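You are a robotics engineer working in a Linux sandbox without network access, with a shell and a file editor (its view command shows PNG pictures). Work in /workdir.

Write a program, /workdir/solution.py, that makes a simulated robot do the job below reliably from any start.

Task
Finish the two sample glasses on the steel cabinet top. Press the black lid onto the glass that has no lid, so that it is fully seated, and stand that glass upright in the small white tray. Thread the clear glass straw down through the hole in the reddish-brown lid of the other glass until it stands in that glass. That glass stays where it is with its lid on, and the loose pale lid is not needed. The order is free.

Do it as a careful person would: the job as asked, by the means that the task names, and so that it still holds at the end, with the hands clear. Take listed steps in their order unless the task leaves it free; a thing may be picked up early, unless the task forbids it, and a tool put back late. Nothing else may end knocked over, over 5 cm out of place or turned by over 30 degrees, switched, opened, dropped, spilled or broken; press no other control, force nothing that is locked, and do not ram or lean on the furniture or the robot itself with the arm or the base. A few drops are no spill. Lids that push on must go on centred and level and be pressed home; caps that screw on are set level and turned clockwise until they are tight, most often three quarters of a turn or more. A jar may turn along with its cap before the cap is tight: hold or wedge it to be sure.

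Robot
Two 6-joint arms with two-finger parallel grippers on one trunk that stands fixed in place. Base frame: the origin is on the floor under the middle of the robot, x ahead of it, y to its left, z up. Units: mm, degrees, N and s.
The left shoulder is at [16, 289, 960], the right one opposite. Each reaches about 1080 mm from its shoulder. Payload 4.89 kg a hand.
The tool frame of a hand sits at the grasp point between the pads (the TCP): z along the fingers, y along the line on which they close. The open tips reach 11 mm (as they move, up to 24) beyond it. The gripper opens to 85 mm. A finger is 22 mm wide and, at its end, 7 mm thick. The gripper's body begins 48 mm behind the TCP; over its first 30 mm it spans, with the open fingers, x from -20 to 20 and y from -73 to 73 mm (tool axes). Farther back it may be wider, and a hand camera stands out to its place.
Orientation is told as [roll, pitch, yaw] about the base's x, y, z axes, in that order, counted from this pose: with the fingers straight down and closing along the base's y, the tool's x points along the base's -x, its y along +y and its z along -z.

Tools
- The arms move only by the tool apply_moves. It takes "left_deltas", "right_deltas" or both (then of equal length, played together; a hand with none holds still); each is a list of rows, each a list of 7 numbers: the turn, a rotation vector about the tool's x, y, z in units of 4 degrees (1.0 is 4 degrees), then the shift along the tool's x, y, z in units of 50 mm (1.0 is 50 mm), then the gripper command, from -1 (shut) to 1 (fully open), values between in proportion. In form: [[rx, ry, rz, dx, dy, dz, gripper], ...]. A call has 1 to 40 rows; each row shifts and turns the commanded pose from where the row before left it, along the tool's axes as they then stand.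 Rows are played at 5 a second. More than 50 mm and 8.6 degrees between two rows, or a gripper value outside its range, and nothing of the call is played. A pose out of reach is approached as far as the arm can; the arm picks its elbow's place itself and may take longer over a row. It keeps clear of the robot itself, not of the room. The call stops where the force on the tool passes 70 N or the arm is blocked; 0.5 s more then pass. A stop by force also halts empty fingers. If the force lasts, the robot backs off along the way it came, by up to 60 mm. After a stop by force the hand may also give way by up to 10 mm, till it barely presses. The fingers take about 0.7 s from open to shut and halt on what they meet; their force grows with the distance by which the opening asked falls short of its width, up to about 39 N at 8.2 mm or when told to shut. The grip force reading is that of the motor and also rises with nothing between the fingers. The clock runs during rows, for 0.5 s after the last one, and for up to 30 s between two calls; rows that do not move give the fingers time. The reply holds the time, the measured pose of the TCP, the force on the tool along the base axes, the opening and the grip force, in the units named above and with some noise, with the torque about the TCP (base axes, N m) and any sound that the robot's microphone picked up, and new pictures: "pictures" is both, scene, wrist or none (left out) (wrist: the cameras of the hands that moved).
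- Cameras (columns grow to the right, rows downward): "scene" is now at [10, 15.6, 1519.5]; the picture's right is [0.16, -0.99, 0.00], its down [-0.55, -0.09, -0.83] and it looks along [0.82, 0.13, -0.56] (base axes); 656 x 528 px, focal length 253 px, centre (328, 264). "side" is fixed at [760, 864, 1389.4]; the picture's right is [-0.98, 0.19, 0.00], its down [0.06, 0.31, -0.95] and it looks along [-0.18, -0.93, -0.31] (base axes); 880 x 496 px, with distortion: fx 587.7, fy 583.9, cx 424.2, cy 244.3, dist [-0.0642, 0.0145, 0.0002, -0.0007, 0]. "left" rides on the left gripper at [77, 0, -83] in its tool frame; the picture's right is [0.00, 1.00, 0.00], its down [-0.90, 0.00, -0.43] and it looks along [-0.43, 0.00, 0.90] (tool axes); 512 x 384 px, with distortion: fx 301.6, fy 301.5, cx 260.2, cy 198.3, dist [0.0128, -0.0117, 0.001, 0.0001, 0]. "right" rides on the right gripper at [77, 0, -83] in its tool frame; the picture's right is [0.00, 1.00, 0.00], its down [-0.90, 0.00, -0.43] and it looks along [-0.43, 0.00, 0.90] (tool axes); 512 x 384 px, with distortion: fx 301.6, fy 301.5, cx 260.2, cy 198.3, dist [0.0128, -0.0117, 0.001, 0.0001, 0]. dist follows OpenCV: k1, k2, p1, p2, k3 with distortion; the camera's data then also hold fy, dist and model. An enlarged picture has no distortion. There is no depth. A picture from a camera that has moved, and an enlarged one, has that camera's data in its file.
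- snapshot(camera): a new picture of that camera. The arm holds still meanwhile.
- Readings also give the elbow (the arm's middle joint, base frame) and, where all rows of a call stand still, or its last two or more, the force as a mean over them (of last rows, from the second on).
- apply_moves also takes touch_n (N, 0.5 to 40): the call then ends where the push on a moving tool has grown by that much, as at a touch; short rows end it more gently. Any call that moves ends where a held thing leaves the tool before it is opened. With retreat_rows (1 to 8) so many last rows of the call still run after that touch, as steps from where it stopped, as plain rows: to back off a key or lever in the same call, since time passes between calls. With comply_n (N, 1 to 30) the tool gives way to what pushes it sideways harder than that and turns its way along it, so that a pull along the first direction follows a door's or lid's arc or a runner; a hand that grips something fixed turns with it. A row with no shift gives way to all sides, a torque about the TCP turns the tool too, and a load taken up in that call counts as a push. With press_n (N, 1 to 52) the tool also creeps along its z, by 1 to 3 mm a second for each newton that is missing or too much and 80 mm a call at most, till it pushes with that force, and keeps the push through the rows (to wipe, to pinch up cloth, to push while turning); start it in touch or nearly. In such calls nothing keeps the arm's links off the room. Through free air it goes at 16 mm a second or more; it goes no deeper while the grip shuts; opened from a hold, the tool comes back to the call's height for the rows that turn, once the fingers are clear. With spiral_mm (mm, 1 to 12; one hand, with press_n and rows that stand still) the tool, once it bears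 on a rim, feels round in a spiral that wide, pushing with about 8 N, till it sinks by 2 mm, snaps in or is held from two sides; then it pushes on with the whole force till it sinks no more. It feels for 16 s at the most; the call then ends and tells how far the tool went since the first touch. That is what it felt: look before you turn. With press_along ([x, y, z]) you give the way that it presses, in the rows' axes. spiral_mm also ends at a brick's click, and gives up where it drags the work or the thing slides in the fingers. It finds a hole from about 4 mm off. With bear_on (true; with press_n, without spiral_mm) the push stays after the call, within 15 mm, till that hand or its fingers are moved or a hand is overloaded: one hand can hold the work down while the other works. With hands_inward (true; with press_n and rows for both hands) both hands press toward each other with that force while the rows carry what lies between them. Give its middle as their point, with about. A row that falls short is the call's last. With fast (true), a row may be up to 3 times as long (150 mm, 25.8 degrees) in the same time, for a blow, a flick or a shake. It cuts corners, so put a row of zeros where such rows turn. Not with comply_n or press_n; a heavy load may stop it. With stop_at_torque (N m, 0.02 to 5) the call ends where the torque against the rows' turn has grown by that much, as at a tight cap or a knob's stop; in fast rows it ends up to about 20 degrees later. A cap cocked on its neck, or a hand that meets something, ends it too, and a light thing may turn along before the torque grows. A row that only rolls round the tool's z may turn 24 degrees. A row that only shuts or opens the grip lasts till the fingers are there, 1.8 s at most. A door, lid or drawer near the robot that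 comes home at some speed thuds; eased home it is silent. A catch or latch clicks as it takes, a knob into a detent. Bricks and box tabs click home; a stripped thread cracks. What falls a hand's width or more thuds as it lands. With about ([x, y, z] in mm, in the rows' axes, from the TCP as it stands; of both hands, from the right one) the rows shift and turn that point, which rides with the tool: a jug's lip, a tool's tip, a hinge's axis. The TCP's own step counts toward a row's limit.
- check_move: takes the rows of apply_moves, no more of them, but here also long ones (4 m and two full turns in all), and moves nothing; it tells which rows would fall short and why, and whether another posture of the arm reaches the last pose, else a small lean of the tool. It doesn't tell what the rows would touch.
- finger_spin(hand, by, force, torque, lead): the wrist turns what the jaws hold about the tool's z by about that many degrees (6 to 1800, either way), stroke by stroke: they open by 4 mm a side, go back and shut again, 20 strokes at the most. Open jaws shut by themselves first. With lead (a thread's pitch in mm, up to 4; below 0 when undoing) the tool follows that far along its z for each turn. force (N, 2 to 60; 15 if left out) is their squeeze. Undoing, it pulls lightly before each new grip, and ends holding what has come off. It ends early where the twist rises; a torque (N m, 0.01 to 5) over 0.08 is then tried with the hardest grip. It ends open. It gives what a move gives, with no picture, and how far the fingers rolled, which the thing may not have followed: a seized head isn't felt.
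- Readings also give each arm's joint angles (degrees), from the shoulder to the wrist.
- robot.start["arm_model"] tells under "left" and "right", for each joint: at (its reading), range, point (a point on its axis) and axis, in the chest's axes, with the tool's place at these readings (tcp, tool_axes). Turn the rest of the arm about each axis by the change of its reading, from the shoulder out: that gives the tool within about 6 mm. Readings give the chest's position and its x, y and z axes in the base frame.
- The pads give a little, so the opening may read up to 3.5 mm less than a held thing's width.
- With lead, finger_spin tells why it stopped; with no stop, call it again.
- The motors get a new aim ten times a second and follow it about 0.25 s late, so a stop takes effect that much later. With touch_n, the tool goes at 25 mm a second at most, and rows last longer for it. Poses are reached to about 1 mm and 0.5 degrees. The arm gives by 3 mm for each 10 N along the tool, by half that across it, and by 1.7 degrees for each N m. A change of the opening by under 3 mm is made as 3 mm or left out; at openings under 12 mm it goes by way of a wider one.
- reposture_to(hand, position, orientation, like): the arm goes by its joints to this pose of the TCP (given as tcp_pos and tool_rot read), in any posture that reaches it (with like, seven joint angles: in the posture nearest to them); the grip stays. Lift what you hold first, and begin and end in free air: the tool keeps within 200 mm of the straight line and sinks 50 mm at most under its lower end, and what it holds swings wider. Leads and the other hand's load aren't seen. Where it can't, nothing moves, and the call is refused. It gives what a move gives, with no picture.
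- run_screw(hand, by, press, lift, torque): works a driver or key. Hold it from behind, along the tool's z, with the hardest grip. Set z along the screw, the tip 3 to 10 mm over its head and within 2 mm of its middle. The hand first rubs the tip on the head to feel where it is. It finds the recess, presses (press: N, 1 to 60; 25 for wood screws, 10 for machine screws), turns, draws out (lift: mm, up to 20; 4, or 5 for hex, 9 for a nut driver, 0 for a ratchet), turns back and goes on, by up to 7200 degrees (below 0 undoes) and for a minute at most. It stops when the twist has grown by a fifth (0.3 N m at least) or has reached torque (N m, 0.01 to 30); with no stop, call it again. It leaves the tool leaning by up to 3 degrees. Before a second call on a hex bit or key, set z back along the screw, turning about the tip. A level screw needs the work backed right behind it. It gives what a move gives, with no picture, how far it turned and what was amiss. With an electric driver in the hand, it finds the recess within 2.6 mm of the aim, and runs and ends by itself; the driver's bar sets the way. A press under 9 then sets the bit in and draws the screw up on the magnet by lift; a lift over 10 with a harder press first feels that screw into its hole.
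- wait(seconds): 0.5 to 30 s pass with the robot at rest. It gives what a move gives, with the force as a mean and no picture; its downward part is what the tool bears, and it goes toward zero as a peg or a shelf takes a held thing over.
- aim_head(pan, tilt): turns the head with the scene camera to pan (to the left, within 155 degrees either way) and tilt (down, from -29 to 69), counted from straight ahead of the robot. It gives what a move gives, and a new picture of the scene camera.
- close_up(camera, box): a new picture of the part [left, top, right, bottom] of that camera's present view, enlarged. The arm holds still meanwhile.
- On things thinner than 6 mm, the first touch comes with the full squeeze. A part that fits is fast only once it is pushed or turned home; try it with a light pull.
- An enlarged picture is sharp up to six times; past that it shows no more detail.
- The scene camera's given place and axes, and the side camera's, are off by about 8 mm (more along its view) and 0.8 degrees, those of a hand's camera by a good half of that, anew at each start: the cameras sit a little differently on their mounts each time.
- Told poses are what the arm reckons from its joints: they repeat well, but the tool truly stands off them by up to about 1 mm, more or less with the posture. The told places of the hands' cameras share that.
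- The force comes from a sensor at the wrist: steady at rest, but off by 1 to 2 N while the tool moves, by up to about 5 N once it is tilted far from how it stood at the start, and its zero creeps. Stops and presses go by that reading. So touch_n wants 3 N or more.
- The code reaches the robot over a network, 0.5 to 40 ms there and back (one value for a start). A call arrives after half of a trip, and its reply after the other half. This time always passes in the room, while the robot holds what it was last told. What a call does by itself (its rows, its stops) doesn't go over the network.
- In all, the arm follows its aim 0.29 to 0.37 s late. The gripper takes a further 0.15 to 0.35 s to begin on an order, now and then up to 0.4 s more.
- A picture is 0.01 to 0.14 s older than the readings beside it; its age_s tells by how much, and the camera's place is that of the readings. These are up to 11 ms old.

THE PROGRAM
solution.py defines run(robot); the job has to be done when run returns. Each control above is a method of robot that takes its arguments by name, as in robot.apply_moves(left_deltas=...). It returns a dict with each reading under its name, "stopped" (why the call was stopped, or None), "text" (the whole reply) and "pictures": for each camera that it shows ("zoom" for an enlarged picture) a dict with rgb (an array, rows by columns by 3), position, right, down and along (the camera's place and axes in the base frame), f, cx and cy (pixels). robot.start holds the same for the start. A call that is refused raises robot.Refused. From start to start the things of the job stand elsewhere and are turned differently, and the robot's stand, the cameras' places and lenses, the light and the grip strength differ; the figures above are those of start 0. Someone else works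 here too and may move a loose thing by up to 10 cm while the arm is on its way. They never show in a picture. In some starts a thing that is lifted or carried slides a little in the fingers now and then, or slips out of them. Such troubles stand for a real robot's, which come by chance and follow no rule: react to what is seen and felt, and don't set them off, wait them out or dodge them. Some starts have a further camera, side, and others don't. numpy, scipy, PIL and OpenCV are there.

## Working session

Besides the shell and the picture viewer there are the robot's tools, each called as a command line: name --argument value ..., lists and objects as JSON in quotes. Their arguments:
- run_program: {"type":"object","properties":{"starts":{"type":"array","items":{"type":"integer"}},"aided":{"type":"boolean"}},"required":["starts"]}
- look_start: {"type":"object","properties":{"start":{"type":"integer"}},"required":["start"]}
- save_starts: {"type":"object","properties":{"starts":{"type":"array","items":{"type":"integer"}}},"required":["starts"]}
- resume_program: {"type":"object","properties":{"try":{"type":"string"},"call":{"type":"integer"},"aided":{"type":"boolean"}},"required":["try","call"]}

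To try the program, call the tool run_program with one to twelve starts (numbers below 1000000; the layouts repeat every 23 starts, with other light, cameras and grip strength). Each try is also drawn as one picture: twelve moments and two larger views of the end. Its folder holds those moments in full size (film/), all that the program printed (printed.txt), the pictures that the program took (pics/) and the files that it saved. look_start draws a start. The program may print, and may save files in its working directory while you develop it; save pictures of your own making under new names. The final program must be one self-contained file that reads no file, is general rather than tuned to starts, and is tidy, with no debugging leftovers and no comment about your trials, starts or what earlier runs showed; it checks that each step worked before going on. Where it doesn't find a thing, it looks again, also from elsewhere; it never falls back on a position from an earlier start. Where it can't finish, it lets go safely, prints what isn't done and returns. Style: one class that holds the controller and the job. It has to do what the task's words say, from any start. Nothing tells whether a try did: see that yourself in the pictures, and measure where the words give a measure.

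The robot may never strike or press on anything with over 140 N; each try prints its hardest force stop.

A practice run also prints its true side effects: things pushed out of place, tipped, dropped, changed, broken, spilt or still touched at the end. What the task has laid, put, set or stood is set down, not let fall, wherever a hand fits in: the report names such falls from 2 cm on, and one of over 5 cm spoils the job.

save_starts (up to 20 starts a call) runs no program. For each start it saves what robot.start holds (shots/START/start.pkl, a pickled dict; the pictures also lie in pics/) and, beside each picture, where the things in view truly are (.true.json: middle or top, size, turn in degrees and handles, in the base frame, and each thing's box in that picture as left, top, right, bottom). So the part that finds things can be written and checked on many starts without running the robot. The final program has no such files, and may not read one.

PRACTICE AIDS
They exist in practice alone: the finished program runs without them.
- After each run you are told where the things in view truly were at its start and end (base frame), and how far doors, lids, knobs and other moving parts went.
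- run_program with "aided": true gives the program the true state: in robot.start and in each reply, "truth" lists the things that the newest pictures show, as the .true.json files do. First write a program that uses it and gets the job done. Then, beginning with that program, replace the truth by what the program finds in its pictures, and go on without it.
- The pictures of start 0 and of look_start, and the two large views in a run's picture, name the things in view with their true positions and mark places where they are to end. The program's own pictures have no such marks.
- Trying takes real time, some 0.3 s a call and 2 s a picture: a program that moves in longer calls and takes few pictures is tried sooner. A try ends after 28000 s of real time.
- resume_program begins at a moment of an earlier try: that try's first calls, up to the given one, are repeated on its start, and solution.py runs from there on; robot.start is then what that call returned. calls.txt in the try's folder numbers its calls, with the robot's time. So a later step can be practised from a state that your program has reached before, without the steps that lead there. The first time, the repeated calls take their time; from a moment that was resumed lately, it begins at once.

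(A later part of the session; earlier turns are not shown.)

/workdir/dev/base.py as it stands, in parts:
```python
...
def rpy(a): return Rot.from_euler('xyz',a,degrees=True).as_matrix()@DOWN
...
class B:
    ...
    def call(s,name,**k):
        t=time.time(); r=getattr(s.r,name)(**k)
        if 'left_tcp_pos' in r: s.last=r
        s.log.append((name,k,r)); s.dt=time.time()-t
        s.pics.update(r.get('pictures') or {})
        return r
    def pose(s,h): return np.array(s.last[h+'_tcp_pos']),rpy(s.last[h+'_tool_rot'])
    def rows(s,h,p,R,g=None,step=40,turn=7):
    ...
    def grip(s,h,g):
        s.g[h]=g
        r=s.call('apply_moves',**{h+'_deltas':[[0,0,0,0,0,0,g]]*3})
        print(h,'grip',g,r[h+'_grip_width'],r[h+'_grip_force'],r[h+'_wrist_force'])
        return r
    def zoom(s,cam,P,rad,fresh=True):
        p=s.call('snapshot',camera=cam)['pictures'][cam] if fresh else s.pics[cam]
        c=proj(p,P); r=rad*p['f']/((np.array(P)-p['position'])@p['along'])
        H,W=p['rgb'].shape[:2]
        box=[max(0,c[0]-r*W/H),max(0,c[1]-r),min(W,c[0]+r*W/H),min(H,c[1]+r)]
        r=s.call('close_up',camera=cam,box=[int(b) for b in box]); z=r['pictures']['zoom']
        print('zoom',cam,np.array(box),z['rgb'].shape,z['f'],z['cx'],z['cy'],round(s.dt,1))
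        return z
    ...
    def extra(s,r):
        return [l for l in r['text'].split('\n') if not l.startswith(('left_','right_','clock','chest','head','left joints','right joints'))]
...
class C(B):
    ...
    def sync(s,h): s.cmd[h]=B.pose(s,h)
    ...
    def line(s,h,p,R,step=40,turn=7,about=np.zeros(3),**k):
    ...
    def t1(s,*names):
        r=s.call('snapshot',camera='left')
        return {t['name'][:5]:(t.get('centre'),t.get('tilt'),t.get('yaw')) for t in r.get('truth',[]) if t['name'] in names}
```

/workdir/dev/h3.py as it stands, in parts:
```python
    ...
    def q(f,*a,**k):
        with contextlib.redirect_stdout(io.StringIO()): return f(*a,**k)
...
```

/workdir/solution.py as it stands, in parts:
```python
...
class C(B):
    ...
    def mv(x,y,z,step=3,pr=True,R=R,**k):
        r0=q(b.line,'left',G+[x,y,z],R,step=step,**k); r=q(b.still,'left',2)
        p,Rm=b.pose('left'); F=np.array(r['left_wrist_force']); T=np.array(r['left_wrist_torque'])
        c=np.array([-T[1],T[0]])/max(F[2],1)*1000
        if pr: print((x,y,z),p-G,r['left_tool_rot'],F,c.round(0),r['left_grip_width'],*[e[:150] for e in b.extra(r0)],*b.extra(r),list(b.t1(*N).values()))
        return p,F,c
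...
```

View /tmp/m1.png

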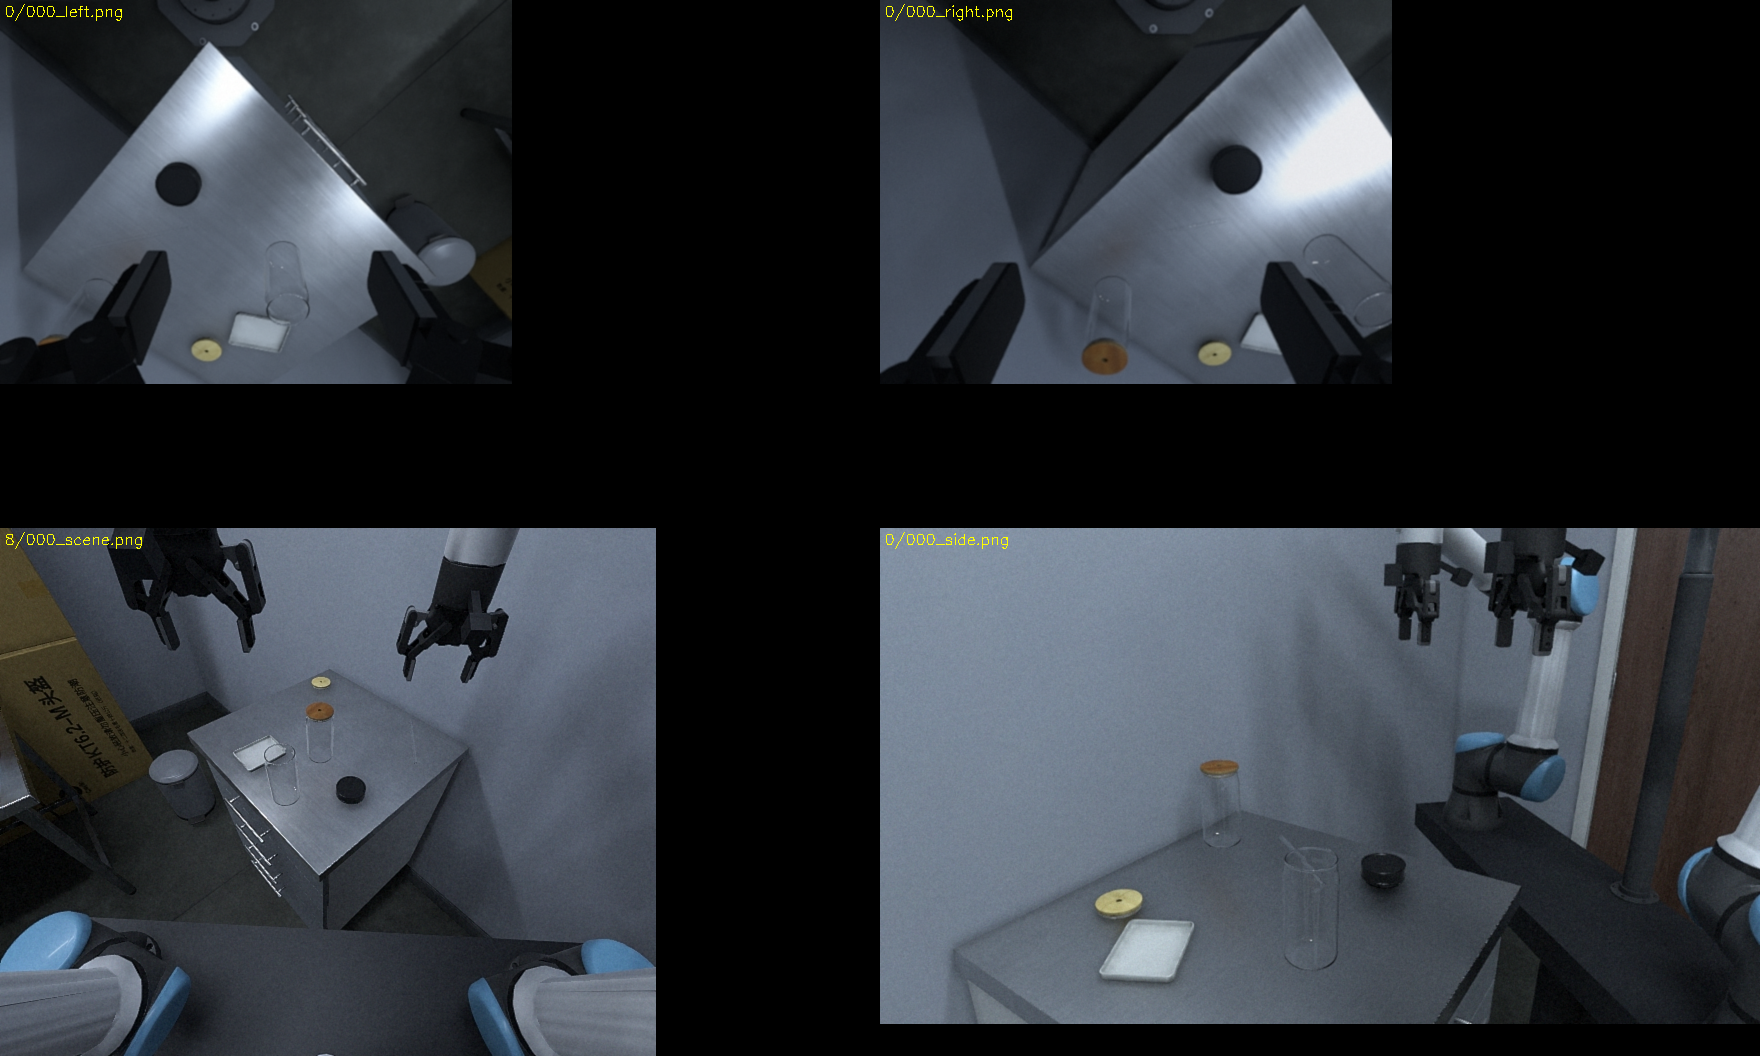

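```bash
cd /workdir; cat > dev/e1.py <<'EOF'
    OX,OY,P,W,A,NC=PARAMS
    b.cmd['left']=(np.array([447,128,1200.]),R)
    mv(OX,0.3+OY,1092,30); mv(OX,0.3+OY,1084.5,1)
    def tw(a,P,W=W):
        n=int(round(abs(a)/W)); rows=[[0,0,np.sign(a)*W/4,0,0,0,-1]]*n
        for i in range(0,n,40):
            r=b.call('apply_moves',left_deltas=rows[i:i+40],press_n=P)
        p,Rm=b.pose('left')
        print(a,P,p-G,r['left_tool_rot'],r['left_wrist_force'],r['left_wrist_torque'],(r['stopped'] or '')[:40],[e[:80] for e in b.extra(r)],list(b.t1(*N).values()))
    for k in range(NC):
        tw(A,P); tw(-A,P)
    for P in (15,25,35,45):
        r=b.call('apply_moves',left_deltas=[[0,0,0,0,0,0,-1]]*8,press_n=P); p,Rm=b.pose('left')
        print('press',P,p-G,r['left_tool_rot'],r['left_wrist_force'],r['left_wrist_torque'],(r['stopped'] or '')[:40],[e[:80] for e in b.extra(r)],list(b.t1(*N).values()))
EOF
cat > dev/mk.sh <<'EOF'
#!/bin/bash
cat dev/base.py dev/${2:-h3}.py dev/e1.py | sed "s/PARAMS/$1/" > solution.py
EOF
chmod +x dev/mk.sh; dev/mk.sh "0,0,8,3,60,3"
```

```text
(no output)
```

resume_program --try "runs/027_start8" --call 11 --aided true

```text
start 8: the program ran to its end; ended at 65 s after 26 calls; force stops 0; side effects: glass is still touched; black lid is still touched; picture: runs/073_start8/film.png
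truly, at the start (base frame, mm): drinking glass middle [447.0, 127.0, 985.0], turned 84.0 degrees; white weighing tray top [595.0, 222.0, 913.0], turned 132.0 degrees; glass straw middle [682.0, -226.0, 915.0], turned -3.0 degrees; dark-lidded drinking glass middle [600.0, 50.0, 985.0], turned 148.0 degrees; dark bamboo lid middle [600.0, 50.0, 1058.0], turned 148.0 degrees; black plastic lid middle [460.0, -35.0, 927.0], turned -45.0 degrees
truly, at the end (base frame, mm): drinking glass middle [447.0, 127.0, 985.0], turned 99.0 degrees; white weighing tray top [595.0, 222.0, 913.0], turned 132.0 degrees; glass straw middle [682.0, -226.0, 915.0], turned -3.0 degrees; dark-lidded drinking glass middle [600.0, 50.0, 985.0], turned 148.0 degrees; black plastic lid middle [448.0, 127.0, 1074.0], turned -41.0 degrees; dark bamboo lid middle [600.0, 50.0, 1058.0], turned 148.0 degrees; weighing tray middle [595.0, 222.0, 917.0], turned 132.0 degrees; top supply cabinet drawer middle [618.0, 89.0, 779.0], slid to 0.0 (shut 0.0, open 475.0); second supply cabinet drawer middle [618.0, 89.0, 635.0], slid to 0.0 (shut 0.0, open 475.0)
truly, parts that move: top supply cabinet drawer slides from 0 (shut) to 475 (open) mm: 0 at the start, 0 to 0 on the way, 0 at the end; second supply cabinet drawer slides from 0 (shut) to 475 (open) mm: 0 at the start, 0 to 0 on the way, 0 at the end
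(0, 0.3, 1092) [  -0.1   -0.9 1091.9] [0.0, 0.0, 0.1] [-0.4 -1.1 -0.3] [ 40. 150.] 74.7 [([448.0, 127.0, 985.0], 0, 84.0), ([447.0, 127.0, 1081.0], 0, -45.0)]
(0, 0.3, 1084.5) [   0.2   -0.8 1085.9] [-0.2, 0.0, 0.0] [ 0.  -0.2  2.1] [-19. -43.] 74.7 [([448.0, 127.0, 985.0], 0, 84.0), ([447.0, 127.0, 1075.0], 0, -45.0)]
60 8 [   1.    -1.  1083.9] [-0.3, -0.2, -57.9] [2.8, -2.2, 6.7] [-0.15, 0.15, 1.02]  [] [([447.0, 128.0, 985.0], 0, 57.0), ([448.0, 128.0, 1075.0], 1, -91.0)]
-60 8 [   0.    -1.1 1083. ] [-0.4, 0.1, -2.2] [0.5, -1.6, 6.9] [-0.29, -0.02, -1.08]  [] [([446.0, 126.0, 985.0], 0, 100.0), ([446.0, 127.0, 1075.0], 1, -42.0)]
60 8 [  -0.1   -2.9 1082.5] [-0.2, -0.4, -58.0] [1.7, -9.7, 8.9] [-0.16, 0.09, 0.93]  [] [([445.0, 126.0, 986.0], 1, 55.0), ([446.0, 128.0, 1075.0], 1, -91.0)]
-60 8 [  -0.6   -1.1 1081.2] [-0.3, -0.3, -2.4] [-0.7, 0.1, 10.0] [-0.11, -0.03, -1.18]  [] [([446.0, 127.0, 985.0], 0, 100.0), ([447.0, 127.0, 1075.0], 2, -43.0)]
60 8 [  -0.5   -1.9 1080.1] [-0.4, -0.2, -58.5] [-0.5, -7.8, 9.1] [0.14, 0.09, 0.93]  [] [([446.0, 127.0, 985.0], 0, 54.0), ([446.0, 127.0, 1075.0], 2, -93.0)]
-60 8 [  -0.4   -0.9 1078.5] [-0.1, -0.2, -2.3] [0.9, -0.6, 7.3] [-0.06, 0.03, -1.15]  [] [([446.0, 127.0, 985.0], 0, 101.0), ([447.0, 127.0, 1075.0], 2, -42.0)]
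press 15 [  -0.4   -0.9 1078.4] [-0.5, -0.2, -1.4] [0.5, -1.4, 13.4] [-0.22, 0.03, -0.74]  [] [([446.0, 127.0, 985.0], 0, 100.0), ([447.0, 127.0, 1074.0], 2, -41.0)]
press 25 [   0.    -0.9 1077.8] [-0.5, -0.3, -0.7] [-1.4, -0.4, 25.0] [-0.19, 0.13, -0.45]  [] [([447.0, 127.0, 985.0], 0, 100.0), ([447.0, 127.0, 1074.0], 2, -41.0)]
press 35 [   0.2   -0.9 1065.5] [-0.4, -0.5, -0.3] [0.3, -0.8, 26.2] [-0.12, 0.02, -0.19]  [] [([447.0, 127.0, 985.0], 0, 100.0), ([447.0, 127.0, 1074.0], 3, -41.0)]
press 45 [   0.5   -1.3 1058.9] [-1.3, -0.8, -0.4] [-3.2, 1.6, 42.7] [-0.65, -0.12, -0.41]  [] [([447.0, 127.0, 985.0], 0, 99.0), ([448.0, 127.0, 1074.0], 3, -41.0)]
```

```bash
cd /workdir; cat runs/070_start8/printed.txt | cut -c1-220; cat runs/071_start8/printed.txt | cut -c1-220; cat runs/072_start8/printed.txt | cut -c1-250
```

```text
(0, 0.3, 1092) [   0.    -0.9 1091.8] [0.0, 0.0, 0.1] [ 0.  -0.7 -0.6] [-10. 100.] 74.7 [([448.0, 127.0, 985.0], 0, 84.0), ([447.0, 127.0, 1081.0], 0, -45.0)]
(0, 0.3, 1082) [   0.4   -0.8 1085.9] [-0.2, 0.0, 0.0] [-1.4  0.3  8.4] [-2. -6.] 74.7 [([448.0, 127.0, 985.0], 0, 84.0), ([447.0, 127.0, 1075.0], 0, -45.0)]
(0, 0.3, 1082) [   0.4   -1.  1085.9] [-0.2, -0.1, -3.0] [-1.5  0.9  8.5] [  5. -36.] 74.7 [([448.0, 127.0, 985.0], 0, 84.0), ([447.0, 127.0, 1075.0], 0, -48.0)]
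      Tz -0.02
(0, 0.3, 1082) [   0.6   -0.5 1085.9] [-0.2, -0.3, -5.8] [-0.8 -1.5  8.5] [ -2. -15.] 74.7 [([448.0, 127.0, 985.0], 0, 84.0), ([448.0, 127.0, 1075.0], 0, -51.0)]
      Tz 0.02
(0, 0.3, 1082) [   0.5   -0.8 1085.8] [-0.3, -0.1, -8.9] [0.6 0.3 8.1] [  1. -20.] 74.7 [([448.0, 127.0, 985.0], 0, 84.0), ([448.0, 127.0, 1075.0], 0, -54.0)]
      Tz 0.09
(0, 0.3, 1082) [   0.7   -0.6 1085.7] [-0.4, -0.3, -11.3] [ 0.3 -1.9  8. ] [-19. -32.] 74.7 [([448.0, 127.0, 985.0], 0, 83.0), ([448.0, 127.0, 1075.0], 0, -56.0)]
      Tz 0.38
(0, 0.3, 1082) [   0.4   -0.4 1085.7] [-0.5, -0.3, -14.8] [ 1.2 -0.4  8.8] [-14. -38.] 74.7 [([448.0, 127.0, 985.0], 0, 83.0), ([448.0, 127.0, 1075.0], 0, -60.0)]
      Tz 0.23
(0, 0.3, 1082) [   0.6   -0.7 1085.6] [-0.4, -0.3, -17.3] [ 2.2 -1.6  7.8] [ -6. -22.] 74.7 [([448.0, 127.0, 985.0], 0, 83.0), ([448.0, 127.0, 1075.0], 0, -62.0)]
      Tz 0.28
(0, 0.3, 1082) [   0.4   -0.8 1085.6] [-0.4, -0.1, -20.2] [ 1.4 -2.4  8.2] [-11. -15.] 74.7 [([448.0, 127.0, 985.0], 0, 83.0), ([448.0, 127.0, 1075.0], 1, -65.0)]
      Tz 0.38
(0, 0.3, 1082) [   0.4   -0.7 1085.5] [-0.4, 0.0, -23.5] [ 1.7 -2.   7.6] [-18. -17.] 74.7 [([448.0, 127.0, 985.0], 0, 84.0), ([447.0, 127.0, 1075.0], 1, -69.0)]
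      Tz 0.15
(0, 0.3, 1082) [   0.5   -0.9 1085.4] [-0.3, 0.1, -26.0] [ 2.4 -2.7  7.9] [-28. -15.] 74.7 [([448.0, 127.0, 985.0], 0, 83.0), ([448.0, 127.0, 1075.0], 1, -71.0)]
      Tz 0.46
(0, 0.3, 1082) [   0.5   -1.2 1085.1] [-0.4, 0.0, -28.6] [ 1.8 -4.1  8.3] [-20.   0.] 74.7 [([448.0, 127.0, 985.0], 0, 82.0), ([448.0, 127.0, 1075.0], 1, -74.0)]
      Tz 0.74
(0, 0.3, 1082) [   0.7   -1.3 1085. ] [-0.4, -0.2, -31.6] [ 0.3 -3.2  7.6] [-18. -24.] 74.7 [([448.0, 127.0, 985.0], 0, 81.0), ([448.0, 126.0, 1075.0], 1, -76.0)]
      Tz 0.7
(0, 0.3, 1082) [   0.6   -1.3 1085. ] [-0.4, -0.2, -35.0] [ 0.  -2.9  5.8] [ -0. -40.] 74.7 [([447.0, 127.0, 985.0], 0, 79.0), ([448.0, 126.0, 1075.0], 1, -80.0)]
      Tz 0.61
(0, 0.3, 1082) [   0.6   -1.4 1085. ] [-0.3, -0.2, -38.0] [-0.1 -2.   6.4] [-12. -38.] 74.7 [([448.0, 127.0, 985.0], 0, 78.0), ([448.0, 126.0, 1075.0], 1, -83.0)]
      Tz 0.53
(0, 0.3, 1082) [   0.5   -1.4 1085. ] [-0.1, -0.1, -41.0] [-0.4 -3.1  5.4] [-4. -4.] 74.7 [([448.0, 127.0, 985.0], 0, 77.0), ([448.0, 126.0, 1075.0], 1, -86.0)]
      Tz 0.57
(0, 0.3, 1082) [   0.5   -1.  1085. ] [-0.1, -0.1, -44.0] [ 0.7 -4.   5.5] [-24.   0.] 74.7 [([448.0, 127.0, 985.0], 0, 75.0), ([448.0, 127.0, 1075.0], 1, -89.0)]
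      Tz 0.58
(0, 0, 1080) [   0.2   -1.2 1083.8] [0.0, 0.0, -31.4] [-1.2 -2.   7.3] [10. 11.] 74.7 [([447.0, 127.0, 985.0], 0, 78.0), ([448.0, 127.0, 1074.0], 3, -80.0)]
      Tz -0.71
(0, 0, 1080) [  -0.2   -0.9 1083.2] [0.2, -0.2, -16.4] [-0.9 -0.2  6. ] [43. 22.] 74.4 [([447.0, 127.0, 985.0], 0, 85.0), ([448.0, 127.0, 1074.0], 3, -70.0)]
      Tz -0.74
(0, 0, 1080) [  -0.6   -2.3 1083.3] [-0.1, -0.4, -43.3] [-1.7 -7.6  6.2] [ 26. -23.] 74.4 [([446.0, 126.0, 985.0], 1, 67.0), ([447.0, 126.0, 1075.0], 2, -94.0)]
      Tz 0.96
(0, 0, 1078) [  -1.1   -1.7 1082.7] [-0.2, -0.3, -31.8] [-3.9 -4.6  9.1] [-7.  4.] 74.4 [([446.0, 126.0, 985.0], 0, 73.0), ([447.0, 126.0, 1075.0], 2, -85.0)]
      Tz -0.79
(0, 0, 1078) [  -0.7   -1.2 1082. ] [-0.3, -0.3, -16.9] [-2.1 -3.   9.5] [3. 2.] 74.7 [([447.0, 126.0, 985.0], 0, 80.0), ([448.0, 126.0, 1074.0], 2, -73.0)]
      Tz -0.87
(0, 0, 1078) [  -0.2   -2.  1081.9] [-0.3, -0.2, -43.2] [-2.5 -8.1  5.7] [  4. -26.] 74.7 [([446.0, 126.0, 985.0], 1, 66.0), ([447.0, 126.0, 1075.0], 1, -93.0)]
      Tz 1.07
(0, 0, 1076) [  -0.7   -1.8 1081.3] [-0.2, 0.0, -31.7] [-3.9 -4.8  8.7] [ 7. -1.] 74.4 [([446.0, 126.0, 985.0], 0, 73.0), ([447.0, 126.0, 1074.0], 2, -84.0)]
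      Tz -0.84
(0, 0, 1076) [  -0.5   -1.9 1080.6] [-0.2, -0.3, -16.8] [-3.6 -2.6  7.8] [29. 10.] 74.7 [([447.0, 126.0, 985.0], 0, 80.0), ([448.0, 126.0, 1074.0], 2, -72.0)]
      Tz -0.9
(0, 0, 1076) [  -0.4   -2.2 1080.2] [-0.5, -0.2, -42.8] [-1.9 -8.   5.9] [-14. -42.] 74.7 [([446.0, 126.0, 985.0], 1, 66.0), ([446.0, 126.0, 1075.0], 1, -92.0)]
      Tz 1.17
(0, 0, 1074) [  -0.9   -1.6 1079.3] [-0.2, -0.3, -31.2] [-3.6 -4.9  8.3] [ -2. -14.] 74.4 [([446.0, 126.0, 985.0], 0, 72.0), ([447.0, 126.0, 1074.0], 1, -83.0)]
      Tz -0.74
(0, 0, 1074) [  -0.5   -1.6 1077.9] [0.0, -0.4, -16.6] [-1.2 -2.   6.2] [ 21. -31.] 74.4 [([446.0, 126.0, 985.0], 0, 78.0), ([446.0, 126.0, 1073.0], 0, -71.0)]
      Tz -0.86
(0, 0, 1074) [  -0.8   -2.5 1077. ] [-0.4, -0.3, -43.3] [-3.3 -8.9  4.7] [-30. -40.] 74.4 [([446.0, 125.0, 985.0], 1, 63.0), ([446.0, 126.0, 1073.0], 1, -93.0)]
      Tz 0.93
(-0.8, -1.5, 1072) [  -1.3   -3.4 1076.4] [-0.3, -0.2, -43.0] [-1.5 -6.1  6.1] [-0. -5.] 74.4 [([446.0, 124.0, 985.0], 1, 65.0), ([446.0, 125.0, 1073.0], 0, -93.0)]
(-0.8, -1.5, 1069) [  -1.2   -3.5 1076. ] [-0.3, -0.3, -43.1] [-3.9 -6.5 12.9] [-0. -5.] 74.4 [([446.0, 124.0, 985.0], 1, 65.0), ([446.0, 125.0, 1072.0], 0, -93.0)]
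(-0.8, -1.5, 1066) [  -1.2   -3.9 1075.4] [-0.2, -0.3, -43.2] [-2.9 -6.4 17. ] [2. 2.] 74.4 [([446.0, 124.0, 985.0], 0, 65.0), ([446.0, 124.0, 1071.0], 0, -93.0)]
(-0.8, -1.5, 1063) [  -1.2   -4.5 1074.4] [-0.2, -0.3, -43.2] [-5.9 -5.8 23.2] [-1.  1.] 74.4 [([446.0, 124.0, 985.0], 0, 65.0), ([446.0, 124.0, 1071.0], 0, -93.0)]
(-0.8, -1.5, 1060) [  -1.2   -4.4 1072.8] [-0.2, -0.5, -43.2] [-6.  -7.5 25.5] [-2. -1.] 74.4 [([446.0, 124.0, 985.0], 0, 65.0), ([446.0, 124.0, 1070.0], 0, -93.0)]
(-0.8, -1.5, 1057) [  -1.1   -4.4 1070.7] [-0.5, -0.4, -43.2] [-5.3 -8.2 27. ] [-11.  -3.] 74.4 [([446.0, 124.0, 985.0], 0, 65.0), ([446.0, 124.0, 1069.0], 0, -94.0)]
(-0.8, -1.5, 1054) [  -1.2   -4.4 1069. ] [-0.9, -0.4, -43.2] [-5.3 -7.8 31.5] [-16.  -7.] 74.4 [([446.0, 124.0, 985.0], 0, 65.0), ([446.0, 124.0, 1068.0], 0, -94.0)]
(-0.8, -1.5, 1050) [  -1.2   -4.4 1066.9] [-1.3, -0.5, -43.2] [-5.  -6.4 35.5] [-19. -12.] 74.4 [([446.0, 124.0, 985.0], 0, 65.0), ([446.0, 124.0, 1067.0], 0, -94.0)]
(-0.8, -1.5, 1046) [  -1.2   -4.5 1064.2] [-1.8, -0.5, -43.2] [-4.2 -4.6 37.7] [-24. -20.] 74.7 heard: snap [([446.0, 124.0, 985.0], 0, 65.0), ([446.0, 124.0, 1067.0], 1, -94.0)]
(-0.8, -1.5, 1042) [  -0.9   -4.7 1061.9] [-2.1, -0.7, -43.2] [-5.  -4.8 42. ] [-24. -17.] 74.7 [([446.0, 124.0, 985.0], 0, 65.0), ([446.0, 124.0, 1066.0], 0, -94.0)]
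zoom scene [247.81 198.36 317.86 254.74] (528, 656, 3) 2721.2 759.1 620.1 0.5
```

```bash
cd /workdir; cat > dev/e1.py <<'EOF'
    b.cmd['left']=(np.array([447,128,1200.]),R)
    mv(0,0.3,1092,30)
    for yaw in range(0,-40,-2):
        Rk=rpy([0,0,yaw])
        mv(0,0.3,1090,R=Rk,pr=False); print(yaw,end=' '); mv(0,0.3,1079,1,R=Rk); mv(0,0.3,1090,R=Rk,pr=False)
EOF
dev/mk.sh ""
```

```text
(no output)
```

resume_program --try "runs/027_start8" --call 11 --aided true

```text
start 8: the program ran to its end; ended at 189 s after 143 calls; force stops 0; side effects: glass is still touched; black lid is still touched; picture: runs/074_start8/film.png
truly, at the start (base frame, mm): drinking glass middle [447.0, 127.0, 985.0], turned 84.0 degrees; white weighing tray top [595.0, 222.0, 913.0], turned 132.0 degrees; glass straw middle [682.0, -226.0, 915.0], turned -3.0 degrees; dark-lidded drinking glass middle [600.0, 50.0, 985.0], turned 148.0 degrees; dark bamboo lid middle [600.0, 50.0, 1058.0], turned 148.0 degrees; black plastic lid middle [460.0, -35.0, 927.0], turned -45.0 degrees
truly, at the end (base frame, mm): drinking glass middle [448.0, 127.0, 985.0], turned 84.0 degrees; white weighing tray top [595.0, 222.0, 913.0], turned 132.0 degrees; glass straw middle [682.0, -226.0, 915.0], turned -3.0 degrees; dark-lidded drinking glass middle [600.0, 50.0, 985.0], turned 148.0 degrees; black plastic lid middle [447.0, 127.0, 1083.0], turned -83.0 degrees; dark bamboo lid middle [600.0, 50.0, 1058.0], turned 148.0 degrees; weighing tray middle [595.0, 222.0, 917.0], turned 132.0 degrees; top supply cabinet drawer middle [618.0, 89.0, 779.0], slid to 0.0 (shut 0.0, open 475.0); second supply cabinet drawer middle [618.0, 89.0, 635.0], slid to 0.0 (shut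 0.0, open 475.0)
truly, parts that move: top supply cabinet drawer slides from 0 (shut) to 475 (open) mm: 0 at the start, 0 to 0 on the way, 0 at the end; second supply cabinet drawer slides from 0 (shut) to 475 (open) mm: 0 at the start, 0 to 0 on the way, 0 at the end
 127.0, 1075.0], 2, -53.0)]
-10 (0, 0.3, 1079) [   0.1   -0.7 1085.3] [-0.6, -0.1, -10.3] [-1.7  0.  13.6] [ -5. -27.] 74.7 [([448.0, 127.0, 985.0], 0, 84.0), ([447.0, 127.0, 1075.0], 2, -55.0)]
-12 (0, 0.3, 1079) [   0.2   -0.8 1085.5] [-0.6, -0.1, -12.1] [-1.2  0.2 10.3] [ -1. -22.] 74.7 [([448.0, 127.0, 985.0], 0, 84.0), ([447.0, 127.0, 1075.0], 2, -57.0)]
-14 (0, 0.3, 1079) [   0.5   -0.7 1085.7] [0.4, -0.2, -13.8] [-0.7 -0.5  9.7] [-2. 15.] 74.7 [([448.0, 127.0, 985.0], 0, 84.0), ([448.0, 127.0, 1075.0], 2, -59.0)]
-16 (0, 0.3, 1079) [   0.7   -1.  1085.2] [-0.1, 0.1, -16.2] [-0.4  0.6 11.2] [-15. -10.] 74.7 [([448.0, 127.0, 985.0], 0, 84.0), ([448.0, 127.0, 1075.0], 2, -61.0)]
-18 (0, 0.3, 1079) [   0.4   -0.8 1085.3] [-0.1, 0.0, -18.0] [-0.5  0.8 10.8] [-19.  -2.] 74.7 [([448.0, 127.0, 985.0], 0, 84.0), ([448.0, 127.0, 1075.0], 3, -63.0)]
-20 (0, 0.3, 1079) [   0.1   -0.8 1085.2] [-0.1, 0.0, -20.0] [-0.3  0.7  9.5] [-4.  4.] 74.7 [([448.0, 127.0, 985.0], 0, 84.0), ([447.0, 127.0, 1075.0], 3, -65.0)]
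-22 (0, 0.3, 1079) [   0.6   -0.9 1085.3] [0.3, -0.1, -22.2] [-1.  -0.7  9.4] [ 4. 39.] 74.7 [([448.0, 127.0, 985.0], 0, 84.0), ([448.0, 127.0, 1075.0], 3, -67.0)]
-24 (0, 0.3, 1079) [   0.4   -0.4 1085.5] [0.4, -0.1, -23.8] [-1.3 -0.6  8.7] [15. 30.] 74.7 [([448.0, 127.0, 985.0], 0, 84.0), ([448.0, 127.0, 1075.0], 3, -69.0)]
-26 (0, 0.3, 1079) [   0.5   -0.5 1085.7] [0.4, -0.1, -25.9] [-1.2 -1.   8.2] [12. 43.] 74.7 [([448.0, 127.0, 985.0], 0, 84.0), ([448.0, 127.0, 1075.0], 3, -71.0)]
-28 (0, 0.3, 1079) [   0.3   -0.7 1085.6] [0.4, -0.1, -27.9] [-1.9 -1.1  8.4] [27. 39.] 74.7 [([448.0, 127.0, 985.0], 0, 84.0), ([448.0, 127.0, 1075.0], 3, -73.0)]
-30 (0, 0.3, 1079) [   0.3   -0.9 1085.5] [0.4, -0.1, -30.1] [-1.2 -0.1  8.2] [15. 23.] 74.7 [([448.0, 127.0, 985.0], 0, 84.0), ([448.0, 127.0, 1075.0], 3, -75.0)]
-32 (0, 0.3, 1079) [   0.6   -1.  1085.4] [-0.2, 0.0, -32.1] [-0.7  0.5  6.1] [ -8. -10.] 74.7 [([448.0, 127.0, 985.0], 0, 84.0), ([448.0, 127.0, 1075.0], 3, -77.0)]
-34 (0, 0.3, 1079) [   0.5   -0.6 1085.7] [0.4, -0.2, -33.9] [-2.2 -0.3  8.5] [33. 24.] 74.7 [([448.0, 127.0, 985.0], 0, 84.0), ([448.0, 127.0, 1075.0], 3, -79.0)]
-36 (0, 0.3, 1079) [   0.3   -0.6 1085.7] [0.3, -0.1, -35.9] [-1.5 -0.2  6.5] [28. 23.] 74.7 [([448.0, 127.0, 985.0], 0, 84.0), ([448.0, 127.0, 1075.0], 3, -81.0)]
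-38 (0, 0.3, 1079) [   0.2   -0.7 1085.6] [0.3, -0.1, -38.1] [-1.1 -0.1  6.5] [26. 22.] 74.7 [([448.0, 127.0, 985.0], 0, 84.0), ([448.0, 127.0, 1075.0], 3, -83.0)]
```

```bash
cd /workdir; d=$(ls -d runs/*|tail -1); cat $d/printed.txt | cut -c1-200
```

```text
(0, 0.3, 1092) [   0.    -0.9 1091.8] [0.0, 0.0, 0.1] [ 0.  -0.7 -0.6] [-10. 100.] 74.7 [([448.0, 127.0, 985.0], 0, 84.0), ([447.0, 127.0, 1081.0], 0, -45.0)]
0 (0, 0.3, 1079) [   0.7   -1.  1085.5] [0.3, -0.1, 0.1] [ 0.2 -0.7 14.3] [-11.  15.] 74.7 [([448.0, 127.0, 985.0], 0, 84.0), ([448.0, 127.0, 1075.0], 2, -45.0)]
-2 (0, 0.3, 1079) [   0.1   -1.  1086. ] [-0.1, -0.1, -2.1] [-1.7  1.3 15.1] [ -4. -25.] 74.7 [([448.0, 127.0, 985.0], 0, 84.0), ([447.0, 127.0, 1075.0], 2, -47.0)]
-4 (0, 0.3, 1079) [   0.4   -0.8 1085.6] [0.6, -0.4, -4.1] [-1.6 -0.8 12.7] [ 9. 35.] 74.7 [([448.0, 127.0, 985.0], 0, 84.0), ([448.0, 127.0, 1075.0], 2, -49.0)]
-6 (0, 0.3, 1079) [   0.5   -0.9 1085.7] [-0.2, -0.1, -6.0] [-1.1 -0.8 11.9] [ -0. -12.] 74.7 [([448.0, 127.0, 985.0], 0, 84.0), ([448.0, 127.0, 1075.0], 2, -51.0)]
-8 (0, 0.3, 1079) [   0.5   -0.9 1085.5] [0.6, -0.4, -8.0] [-1.2 -0.7 12.9] [ 9. 30.] 74.7 [([448.0, 127.0, 985.0], 0, 84.0), ([448.0, 127.0, 1075.0], 2, -53.0)]
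-10 (0, 0.3, 1079) [   0.1   -0.7 1085.3] [-0.6, -0.1, -10.3] [-1.7  0.  13.6] [ -5. -27.] 74.7 [([448.0, 127.0, 985.0], 0, 84.0), ([447.0, 127.0, 1075.0], 2, -55.0)]
-12 (0, 0.3, 1079) [   0.2   -0.8 1085.5] [-0.6, -0.1, -12.1] [-1.2  0.2 10.3] [ -1. -22.] 74.7 [([448.0, 127.0, 985.0], 0, 84.0), ([447.0, 127.0, 1075.0], 2, -57.0)]
-14 (0, 0.3, 1079) [   0.5   -0.7 1085.7] [0.4, -0.2, -13.8] [-0.7 -0.5  9.7] [-2. 15.] 74.7 [([448.0, 127.0, 985.0], 0, 84.0), ([448.0, 127.0, 1075.0], 2, -59.0)]
-16 (0, 0.3, 1079) [   0.7   -1.  1085.2] [-0.1, 0.1, -16.2] [-0.4  0.6 11.2] [-15. -10.] 74.7 [([448.0, 127.0, 985.0], 0, 84.0), ([448.0, 127.0, 1075.0], 2, -61.0)]
-18 (0, 0.3, 1079) [   0.4   -0.8 1085.3] [-0.1, 0.0, -18.0] [-0.5  0.8 10.8] [-19.  -2.] 74.7 [([448.0, 127.0, 985.0], 0, 84.0), ([448.0, 127.0, 1075.0], 3, -63.0)]
-20 (0, 0.3, 1079) [   0.1   -0.8 1085.2] [-0.1, 0.0, -20.0] [-0.3  0.7  9.5] [-4.  4.] 74.7 [([448.0, 127.0, 985.0], 0, 84.0), ([447.0, 127.0, 1075.0], 3, -65.0)]
-22 (0, 0.3, 1079) [   0.6   -0.9 1085.3] [0.3, -0.1, -22.2] [-1.  -0.7  9.4] [ 4. 39.] 74.7 [([448.0, 127.0, 985.0], 0, 84.0), ([448.0, 127.0, 1075.0], 3, -67.0)]
-24 (0, 0.3, 1079) [   0.4   -0.4 1085.5] [0.4, -0.1, -23.8] [-1.3 -0.6  8.7] [15. 30.] 74.7 [([448.0, 127.0, 985.0], 0, 84.0), ([448.0, 127.0, 1075.0], 3, -69.0)]
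-26 (0, 0.3, 1079) [   0.5   -0.5 1085.7] [0.4, -0.1, -25.9] [-1.2 -1.   8.2] [12. 43.] 74.7 [([448.0, 127.0, 985.0], 0, 84.0), ([448.0, 127.0, 1075.0], 3, -71.0)]
-28 (0, 0.3, 1079) [   0.3   -0.7 1085.6] [0.4, -0.1, -27.9] [-1.9 -1.1  8.4] [27. 39.] 74.7 [([448.0, 127.0, 985.0], 0, 84.0), ([448.0, 127.0, 1075.0], 3, -73.0)]
-30 (0, 0.3, 1079) [   0.3   -0.9 1085.5] [0.4, -0.1, -30.1] [-1.2 -0.1  8.2] [15. 23.] 74.7 [([448.0, 127.0, 985.0], 0, 84.0), ([448.0, 127.0, 1075.0], 3, -75.0)]
-32 (0, 0.3, 1079) [   0.6   -1.  1085.4] [-0.2, 0.0, -32.1] [-0.7  0.5  6.1] [ -8. -10.] 74.7 [([448.0, 127.0, 985.0], 0, 84.0), ([448.0, 127.0, 1075.0], 3, -77.0)]
-34 (0, 0.3, 1079) [   0.5   -0.6 1085.7] [0.4, -0.2, -33.9] [-2.2 -0.3  8.5] [33. 24.] 74.7 [([448.0, 127.0, 985.0], 0, 84.0), ([448.0, 127.0, 1075.0], 3, -79.0)]
-36 (0, 0.3, 1079) [   0.3   -0.6 1085.7] [0.3, -0.1, -35.9] [-1.5 -0.2  6.5] [28. 23.] 74.7 [([448.0, 127.0, 985.0], 0, 84.0), ([448.0, 127.0, 1075.0], 3, -81.0)]
-38 (0, 0.3, 1079) [   0.2   -0.7 1085.6] [0.3, -0.1, -38.1] [-1.1 -0.1  6.5] [26. 22.] 74.7 [([448.0, 127.0, 985.0], 0, 84.0), ([448.0, 127.0, 1075.0], 3, -83.0)]
```

```bash
cd /workdir; cat > dev/e1.py <<'EOF'
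    b.cmd['left']=(np.array([447,128,1200.]),R)
    RR=rpy([0,-70,45]); ax=RR[:,2]; RH=rpy([0,-90,45]); ah=RH[:,2]
    b.grip('right',1)
    b.line('right',G+[0,0,1020]-90*ax,RR)
    b.line('right',G+[0,0,1167]-90*ah,RH)
    b.line('right',G+[0,0,1167]-8*ah,RH,step=15)
    b.zoom('right',G+[0,0,1175],60)
    for yaw in range(0,-62,-3):
        q(b.line,'left',np.array([447,128,1200.]),rpy([0,0,yaw]))
        r=q(b.grip,'right',-1); r=q(b.still,'right',2)
        print(yaw,r['right_grip_width'],r['right_grip_force'],r['right_wrist_force'],r['left_wrist_force'],r['left_wrist_torque'],list(b.t1('black plastic lid').values()))
        q(b.grip,'right',0.75)
EOF
dev/mk.sh ""
```

```text
(no output)
```

resume_program --try "runs/027_start8" --call 11 --aided true

```text
start 8: the program ran to its end; ended at 144 s after 111 calls; force stops 0; side effects: black lid is still touched; picture: runs/075_start8/film.png
truly, at the start (base frame, mm): drinking glass middle [447.0, 127.0, 985.0], turned 84.0 degrees; white weighing tray top [595.0, 222.0, 913.0], turned 132.0 degrees; glass straw middle [682.0, -226.0, 915.0], turned -3.0 degrees; dark-lidded drinking glass middle [600.0, 50.0, 985.0], turned 148.0 degrees; dark bamboo lid middle [600.0, 50.0, 1058.0], turned 148.0 degrees; black plastic lid middle [460.0, -35.0, 927.0], turned -45.0 degrees
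truly, at the end (base frame, mm): drinking glass middle [448.0, 127.0, 985.0], turned 84.0 degrees; white weighing tray top [595.0, 222.0, 913.0], turned 132.0 degrees; glass straw middle [682.0, -226.0, 915.0], turned -3.0 degrees; dark-lidded drinking glass middle [600.0, 50.0, 985.0], turned 148.0 degrees; black plastic lid middle [447.0, 127.0, 1189.0], turned -105.0 degrees; dark bamboo lid middle [600.0, 50.0, 1058.0], turned 148.0 degrees; weighing tray middle [595.0, 222.0, 917.0], turned 132.0 degrees; top supply cabinet drawer middle [618.0, 89.0, 779.0], slid to 0.0 (shut 0.0, open 475.0)
truly, parts that move: top supply cabinet drawer slides from 0 (shut) to 475 (open) mm: 0 at the start, 0 to 0 on the way, 0 at the end; second supply cabinet drawer slides from 0 (shut) to 475 (open) mm: 0 at the start, 0 to 0 on the way, 0 at the end
 0.3 F [-0.5, -0.1, 1.8] [-0.29, 0.1, -0.11] w 85.1 stop  t 26.1
right path [ 441.9  122.3 1166.9] err [ 0.06  0.26 -0.1 ] 0.2 F [-0.3, 0.1, 2.5] [-0.37, 0.16, -0.09] w 85.1 stop  t 27.9
zoom right [ 57.28 140.5  463.55 384.  ] (384, 512, 3) 381.4 256.2 130.8 0.5
0 59.6 30.2 [-1.6, 0.0, 2.5] [0.2, -0.2, -0.3] [0.03, -0.2, -0.03] [([447.0, 127.0, 1189.0], 0, -45.0)]
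-3 59.6 31.0 [-2.9, 0.0, 2.5] [2.3, 0.0, -1.7] [-0.01, -0.1, -0.05] [([447.0, 127.0, 1189.0], 0, -48.0)]
-6 59.2 30.6 [-1.6, 0.8, 2.7] [1.4, -0.8, -1.1] [0.13, -0.1, 0.04] [([447.0, 127.0, 1190.0], 0, -51.0)]
-9 59.2 30.7 [-0.9, 0.6, 2.8] [0.9, -0.9, -1.3] [0.1, -0.11, -0.25] [([447.0, 127.0, 1190.0], 0, -54.0)]
-12 59.6 30.4 [-1.0, 0.0, 2.2] [0.5, -0.2, -0.9] [0.05, -0.1, -0.08] [([447.0, 127.0, 1189.0], 0, -57.0)]
-15 59.6 30.6 [-1.9, -0.3, 2.4] [1.6, -0.6, -0.7] [0.03, -0.05, -0.04] [([447.0, 127.0, 1189.0], 0, -60.0)]
-18 59.6 30.7 [-1.2, 0.3, 2.1] [1.0, -0.3, -0.4] [-0.01, 0.01, 0.09] [([447.0, 127.0, 1189.0], 0, -63.0)]
-21 59.6 30.4 [-1.6, -0.4, 2.1] [0.6, -0.8, -0.7] [0.08, -0.09, 0.03] [([447.0, 127.0, 1189.0], 0, -66.0)]
-24 59.2 30.8 [-1.3, -0.8, 1.9] [0.1, -0.1, -0.8] [0.08, -0.23, -0.02] [([447.0, 127.0, 1189.0], 0, -69.0)]
-27 59.2 30.4 [-1.0, -0.3, 2.7] [0.9, -0.3, -1.0] [-0.03, 0.2, 0.01] [([447.0, 127.0, 1189.0], 0, -72.0)]
-30 59.2 30.6 [0.2, -0.1, 2.7] [-0.2, -0.9, -0.6] [0.18, -0.15, -0.14] [([447.0, 127.0, 1189.0], 0, -75.0)]
-33 59.6 30.6 [-0.6, 0.2, 2.3] [1.0, -0.8, -0.3] [0.04, -0.05, 0.02] [([447.0, 127.0, 1189.0], 0, -78.0)]
-36 59.6 30.9 [-1.3, -0.3, 2.7] [0.6, -0.7, -0.5] [0.07, -0.17, 0.0] [([447.0, 127.0, 1189.0], 0, -81.0)]
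-39 59.6 30.7 [-2.3, 0.3, 2.5] [2.0, -0.7, -1.2] [0.09, -0.13, -0.02] [([447.0, 127.0, 1189.0], 0, -84.0)]
-42 59.2 30.1 [-0.9, 0.3, 2.7] [0.3, -0.9, -0.7] [0.15, -0.2, 0.03] [([447.0, 127.0, 1189.0], 0, -87.0)]
-45 59.2 30.5 [0.4, -0.2, 2.9] [0.4, -0.3, -1.0] [-0.03, -0.04, 0.06] [([447.0, 127.0, 1189.0], 0, -90.0)]
-48 59.2 30.7 [0.0, -1.0, 3.2] [-0.6, -0.1, -1.2] [0.1, -0.12, -0.11] [([447.0, 127.0, 1189.0], 0, -93.0)]
-51 59.6 30.6 [0.3, -1.1, 3.0] [-0.4, 0.9, -0.9] [-0.07, -0.07, -0.03] [([447.0, 127.0, 1189.0], 0, -96.0)]
-54 59.6 30.6 [-0.5, -0.8, 2.3] [0.2, 0.0, -1.3] [0.03, -0.02, -0.03] [([447.0, 127.0, 1189.0], 0, -99.0)]
-57 59.6 30.4 [-0.6, -0.9, 2.4] [-0.2, -0.1, -0.9] [0.05, -0.07, 0.02] [([447.0, 127.0, 1189.0], 0, -102.0)]
-60 59.2 31.0 [-3.2, -0.7, 1.9] [2.9, 0.0, -0.7] [-0.02, 0.12, 0.13] [([448.0, 127.0, 1189.0], 0, -105.0)]
```

```bash
cd /workdir; cat > dev/e1.py <<'EOF'
    b.cmd['left']=(np.array([447,128,1200.]),R)
    q(b.line,'left',[520,250,1200],R); q(b.line,'left',[460,260,1100],R)
    q(b.line,'left',[595,222,1100],R); q(b.line,'left',[595,222,941],R,step=20); q(b.grip,'left',1)
    q(b.line,'left',[595,222,1150],R); q(b.grip,'left',-1); q(b.line,'left',G+[0,0,1150],R)
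    z=1059+24-4
    for yaw in (0,-13,-26,-45):
        Rk=rpy([0,0,yaw])
        mv(0,0,z,20,R=Rk,pr=False)
        for nm,ax,d0 in (('x',Rk[:,0],14),('y',Rk[:,1],17)):
            res=[]
            for sg in (1,-1):
                pts=[]
                for d in (d0,d0+3,d0+4.5,d0+6,d0+7.5,d0+9):
                    v=sg*ax*d; p,F,c=mv(v[0],v[1],z,3 if d==d0 else 1,R=Rk,pr=False)
                    pts.append(((p-G)@ax*sg,-F@ax*sg))
                    if pts[-1][1]>6: break
                print(yaw,nm,sg,np.array(pts).round(1).tolist())
                mv(0,0,z,5,R=Rk,pr=False)
EOF
dev/mk.sh ""
```

```text
(no output)
```

resume_program --try "runs/027_start8" --call 11 --aided true

```text
start 8: the program ran to its end; ended at 300 s after 238 calls; force stops 0; side effects: glass is still touched; picture: runs/076_start8/film.png
truly, at the start (base frame, mm): drinking glass middle [447.0, 127.0, 985.0], turned 84.0 degrees; white weighing tray top [595.0, 222.0, 913.0], turned 132.0 degrees; glass straw middle [682.0, -226.0, 915.0], turned -3.0 degrees; dark-lidded drinking glass middle [600.0, 50.0, 985.0], turned 148.0 degrees; dark bamboo lid middle [600.0, 50.0, 1058.0], turned 148.0 degrees; black plastic lid middle [460.0, -35.0, 927.0], turned -45.0 degrees
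truly, at the end (base frame, mm): drinking glass middle [448.0, 127.0, 985.0], turned 84.0 degrees; white weighing tray top [595.0, 222.0, 913.0], turned 132.0 degrees; glass straw middle [682.0, -226.0, 915.0], turned -3.0 degrees; dark-lidded drinking glass middle [600.0, 50.0, 985.0], turned 148.0 degrees; dark bamboo lid middle [600.0, 50.0, 1058.0], turned 148.0 degrees; black plastic lid middle [595.0, 221.0, 931.0], turned -45.0 degrees; weighing tray middle [595.0, 222.0, 917.0], turned 132.0 degrees; top supply cabinet drawer middle [618.0, 89.0, 779.0], slid to 0.0 (shut 0.0, open 475.0); second supply cabinet drawer middle [618.0, 89.0, 635.0], slid to 0.0 (shut 0.0, open 475.0)
truly, parts that move: top supply cabinet drawer slides from 0 (shut) to 475 (open) mm: 0 at the start, 0 to 0 on the way, 0 at the end; second supply cabinet drawer slides from 0 (shut) to 475 (open) mm: 0 at the start, 0 to 0 on the way, 0 at the end
0 x 1 [[14.0, 0.5], [16.5, 0.6], [18.6, 0.8], [19.3, 3.0], [20.3, 5.2], [21.4, 6.6]]
0 x -1 [[13.4, 0.2], [16.6, 0.3], [18.3, 0.3], [19.5, 2.2], [20.5, 5.0], [21.4, 6.9]]
0 y 1 [[15.6, 1.3], [18.6, 1.8], [20.5, 1.3], [21.6, 2.0], [22.8, 4.5], [23.5, 6.3]]
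0 y -1 [[17.3, -0.0], [20.6, 0.4], [21.4, 0.3], [23.0, 2.3], [24.6, 4.4], [25.2, 5.8]]
-13 x 1 [[13.9, -0.5], [16.9, 0.4], [17.9, -0.2], [19.0, 2.7], [20.3, 4.7], [21.3, 7.5]]
-13 x -1 [[13.6, 0.4], [16.7, 0.9], [18.6, 1.0], [19.3, 2.8], [20.5, 6.2]]
-13 y 1 [[15.6, 0.2], [18.6, 0.5], [20.4, 0.7], [21.4, 1.9], [22.2, 3.4], [23.3, 5.6]]
-13 y -1 [[17.6, -0.1], [21.1, 0.4], [21.9, 0.5], [23.7, 2.1], [24.7, 3.9], [25.4, 4.8]]
-26 x 1 [[13.7, -0.3], [16.2, 0.5], [17.7, 0.2], [19.0, 3.3], [19.4, 4.0], [20.8, 6.9]]
-26 x -1 [[14.7, 0.0], [17.8, 0.1], [18.5, -0.3], [19.8, 2.7], [20.9, 5.5], [21.4, 6.9]]
-26 y 1 [[16.2, 0.8], [18.3, 0.8], [20.6, 0.7], [22.0, 2.6], [22.4, 4.7], [23.6, 6.2]]
-26 y -1 [[17.4, -0.1], [19.9, 0.2], [22.3, 0.4], [23.4, 1.7], [24.2, 3.4], [25.1, 4.5]]
-45 x 1 [[13.4, 0.6], [16.1, 1.2], [17.5, 0.7], [18.6, 3.3], [19.4, 4.8], [20.6, 7.7]]
-45 x -1 [[15.0, 0.6], [18.0, 0.1], [19.0, 0.7], [20.1, 3.4], [21.1, 5.9], [22.0, 7.8]]
-45 y 1 [[16.3, 0.1], [19.0, -0.1], [21.1, 0.2], [22.1, 2.9], [22.8, 4.0], [24.0, 6.1]]
-45 y -1 [[17.0, 0.4], [20.2, -0.5], [21.8, -0.2], [22.8, 1.3], [24.1, 3.5], [25.2, 4.3]]
```

```bash
cd /workdir; cat runs/073_start8/calls.txt | tail -16; cat > dev/e1.py <<'EOF'
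    b.sync('left'); p,Rk=b.pose('left')
    q(b.line,'left',p+[0,0,4],Rk,step=2); b.grip('left',1); print(b.t1(*N))
    q(b.line,'left',G+[0,0,1150],R); b.grip('left',-1)
    def probe(r=22):
        zs=[]
        for a in (0,90,180,270):
            x,y=r*np.cos(np.radians(a)),r*np.sin(np.radians(a))
            q(b.line,'left',G+[x,y,1122],R); q(b.line,'left',G+[x,y,1100],R,step=1,touch_n=3); zs.append(b.pose('left')[0][2]); q(b.line,'left',G+[x,y,1122],R)
        a=np.arctan2(zs[1]-zs[3],zs[0]-zs[2]); print('probe',zs,np.degrees(a).round(),b.t1(*N)); return a,np.mean(zs)
    for k in range(4):
        a,z=probe()
        x,y=24*np.cos(a),24*np.sin(a)
        q(b.line,'left',G+[x,y,1122],R)
        for d in (4,10,16,22): mv(x,y,z-d,2)
        q(b.line,'left',G+[x,y,1122],R,step=5)
EOF
dev/mk.sh ""
```

```text
22 41.8 s apply_moves
23 41.8 s snapshot
24 46.4 s apply_moves
25 46.5 s snapshot
26 51.1 s apply_moves
27 51.1 s snapshot
28 55.8 s apply_moves
29 55.8 s snapshot
30 58.0 s apply_moves
31 58.0 s snapshot
32 60.3 s apply_moves
33 60.3 s snapshot
34 62.5 s apply_moves
35 62.6 s snapshot
36 64.8 s apply_moves
37 64.8 s snapshot
```

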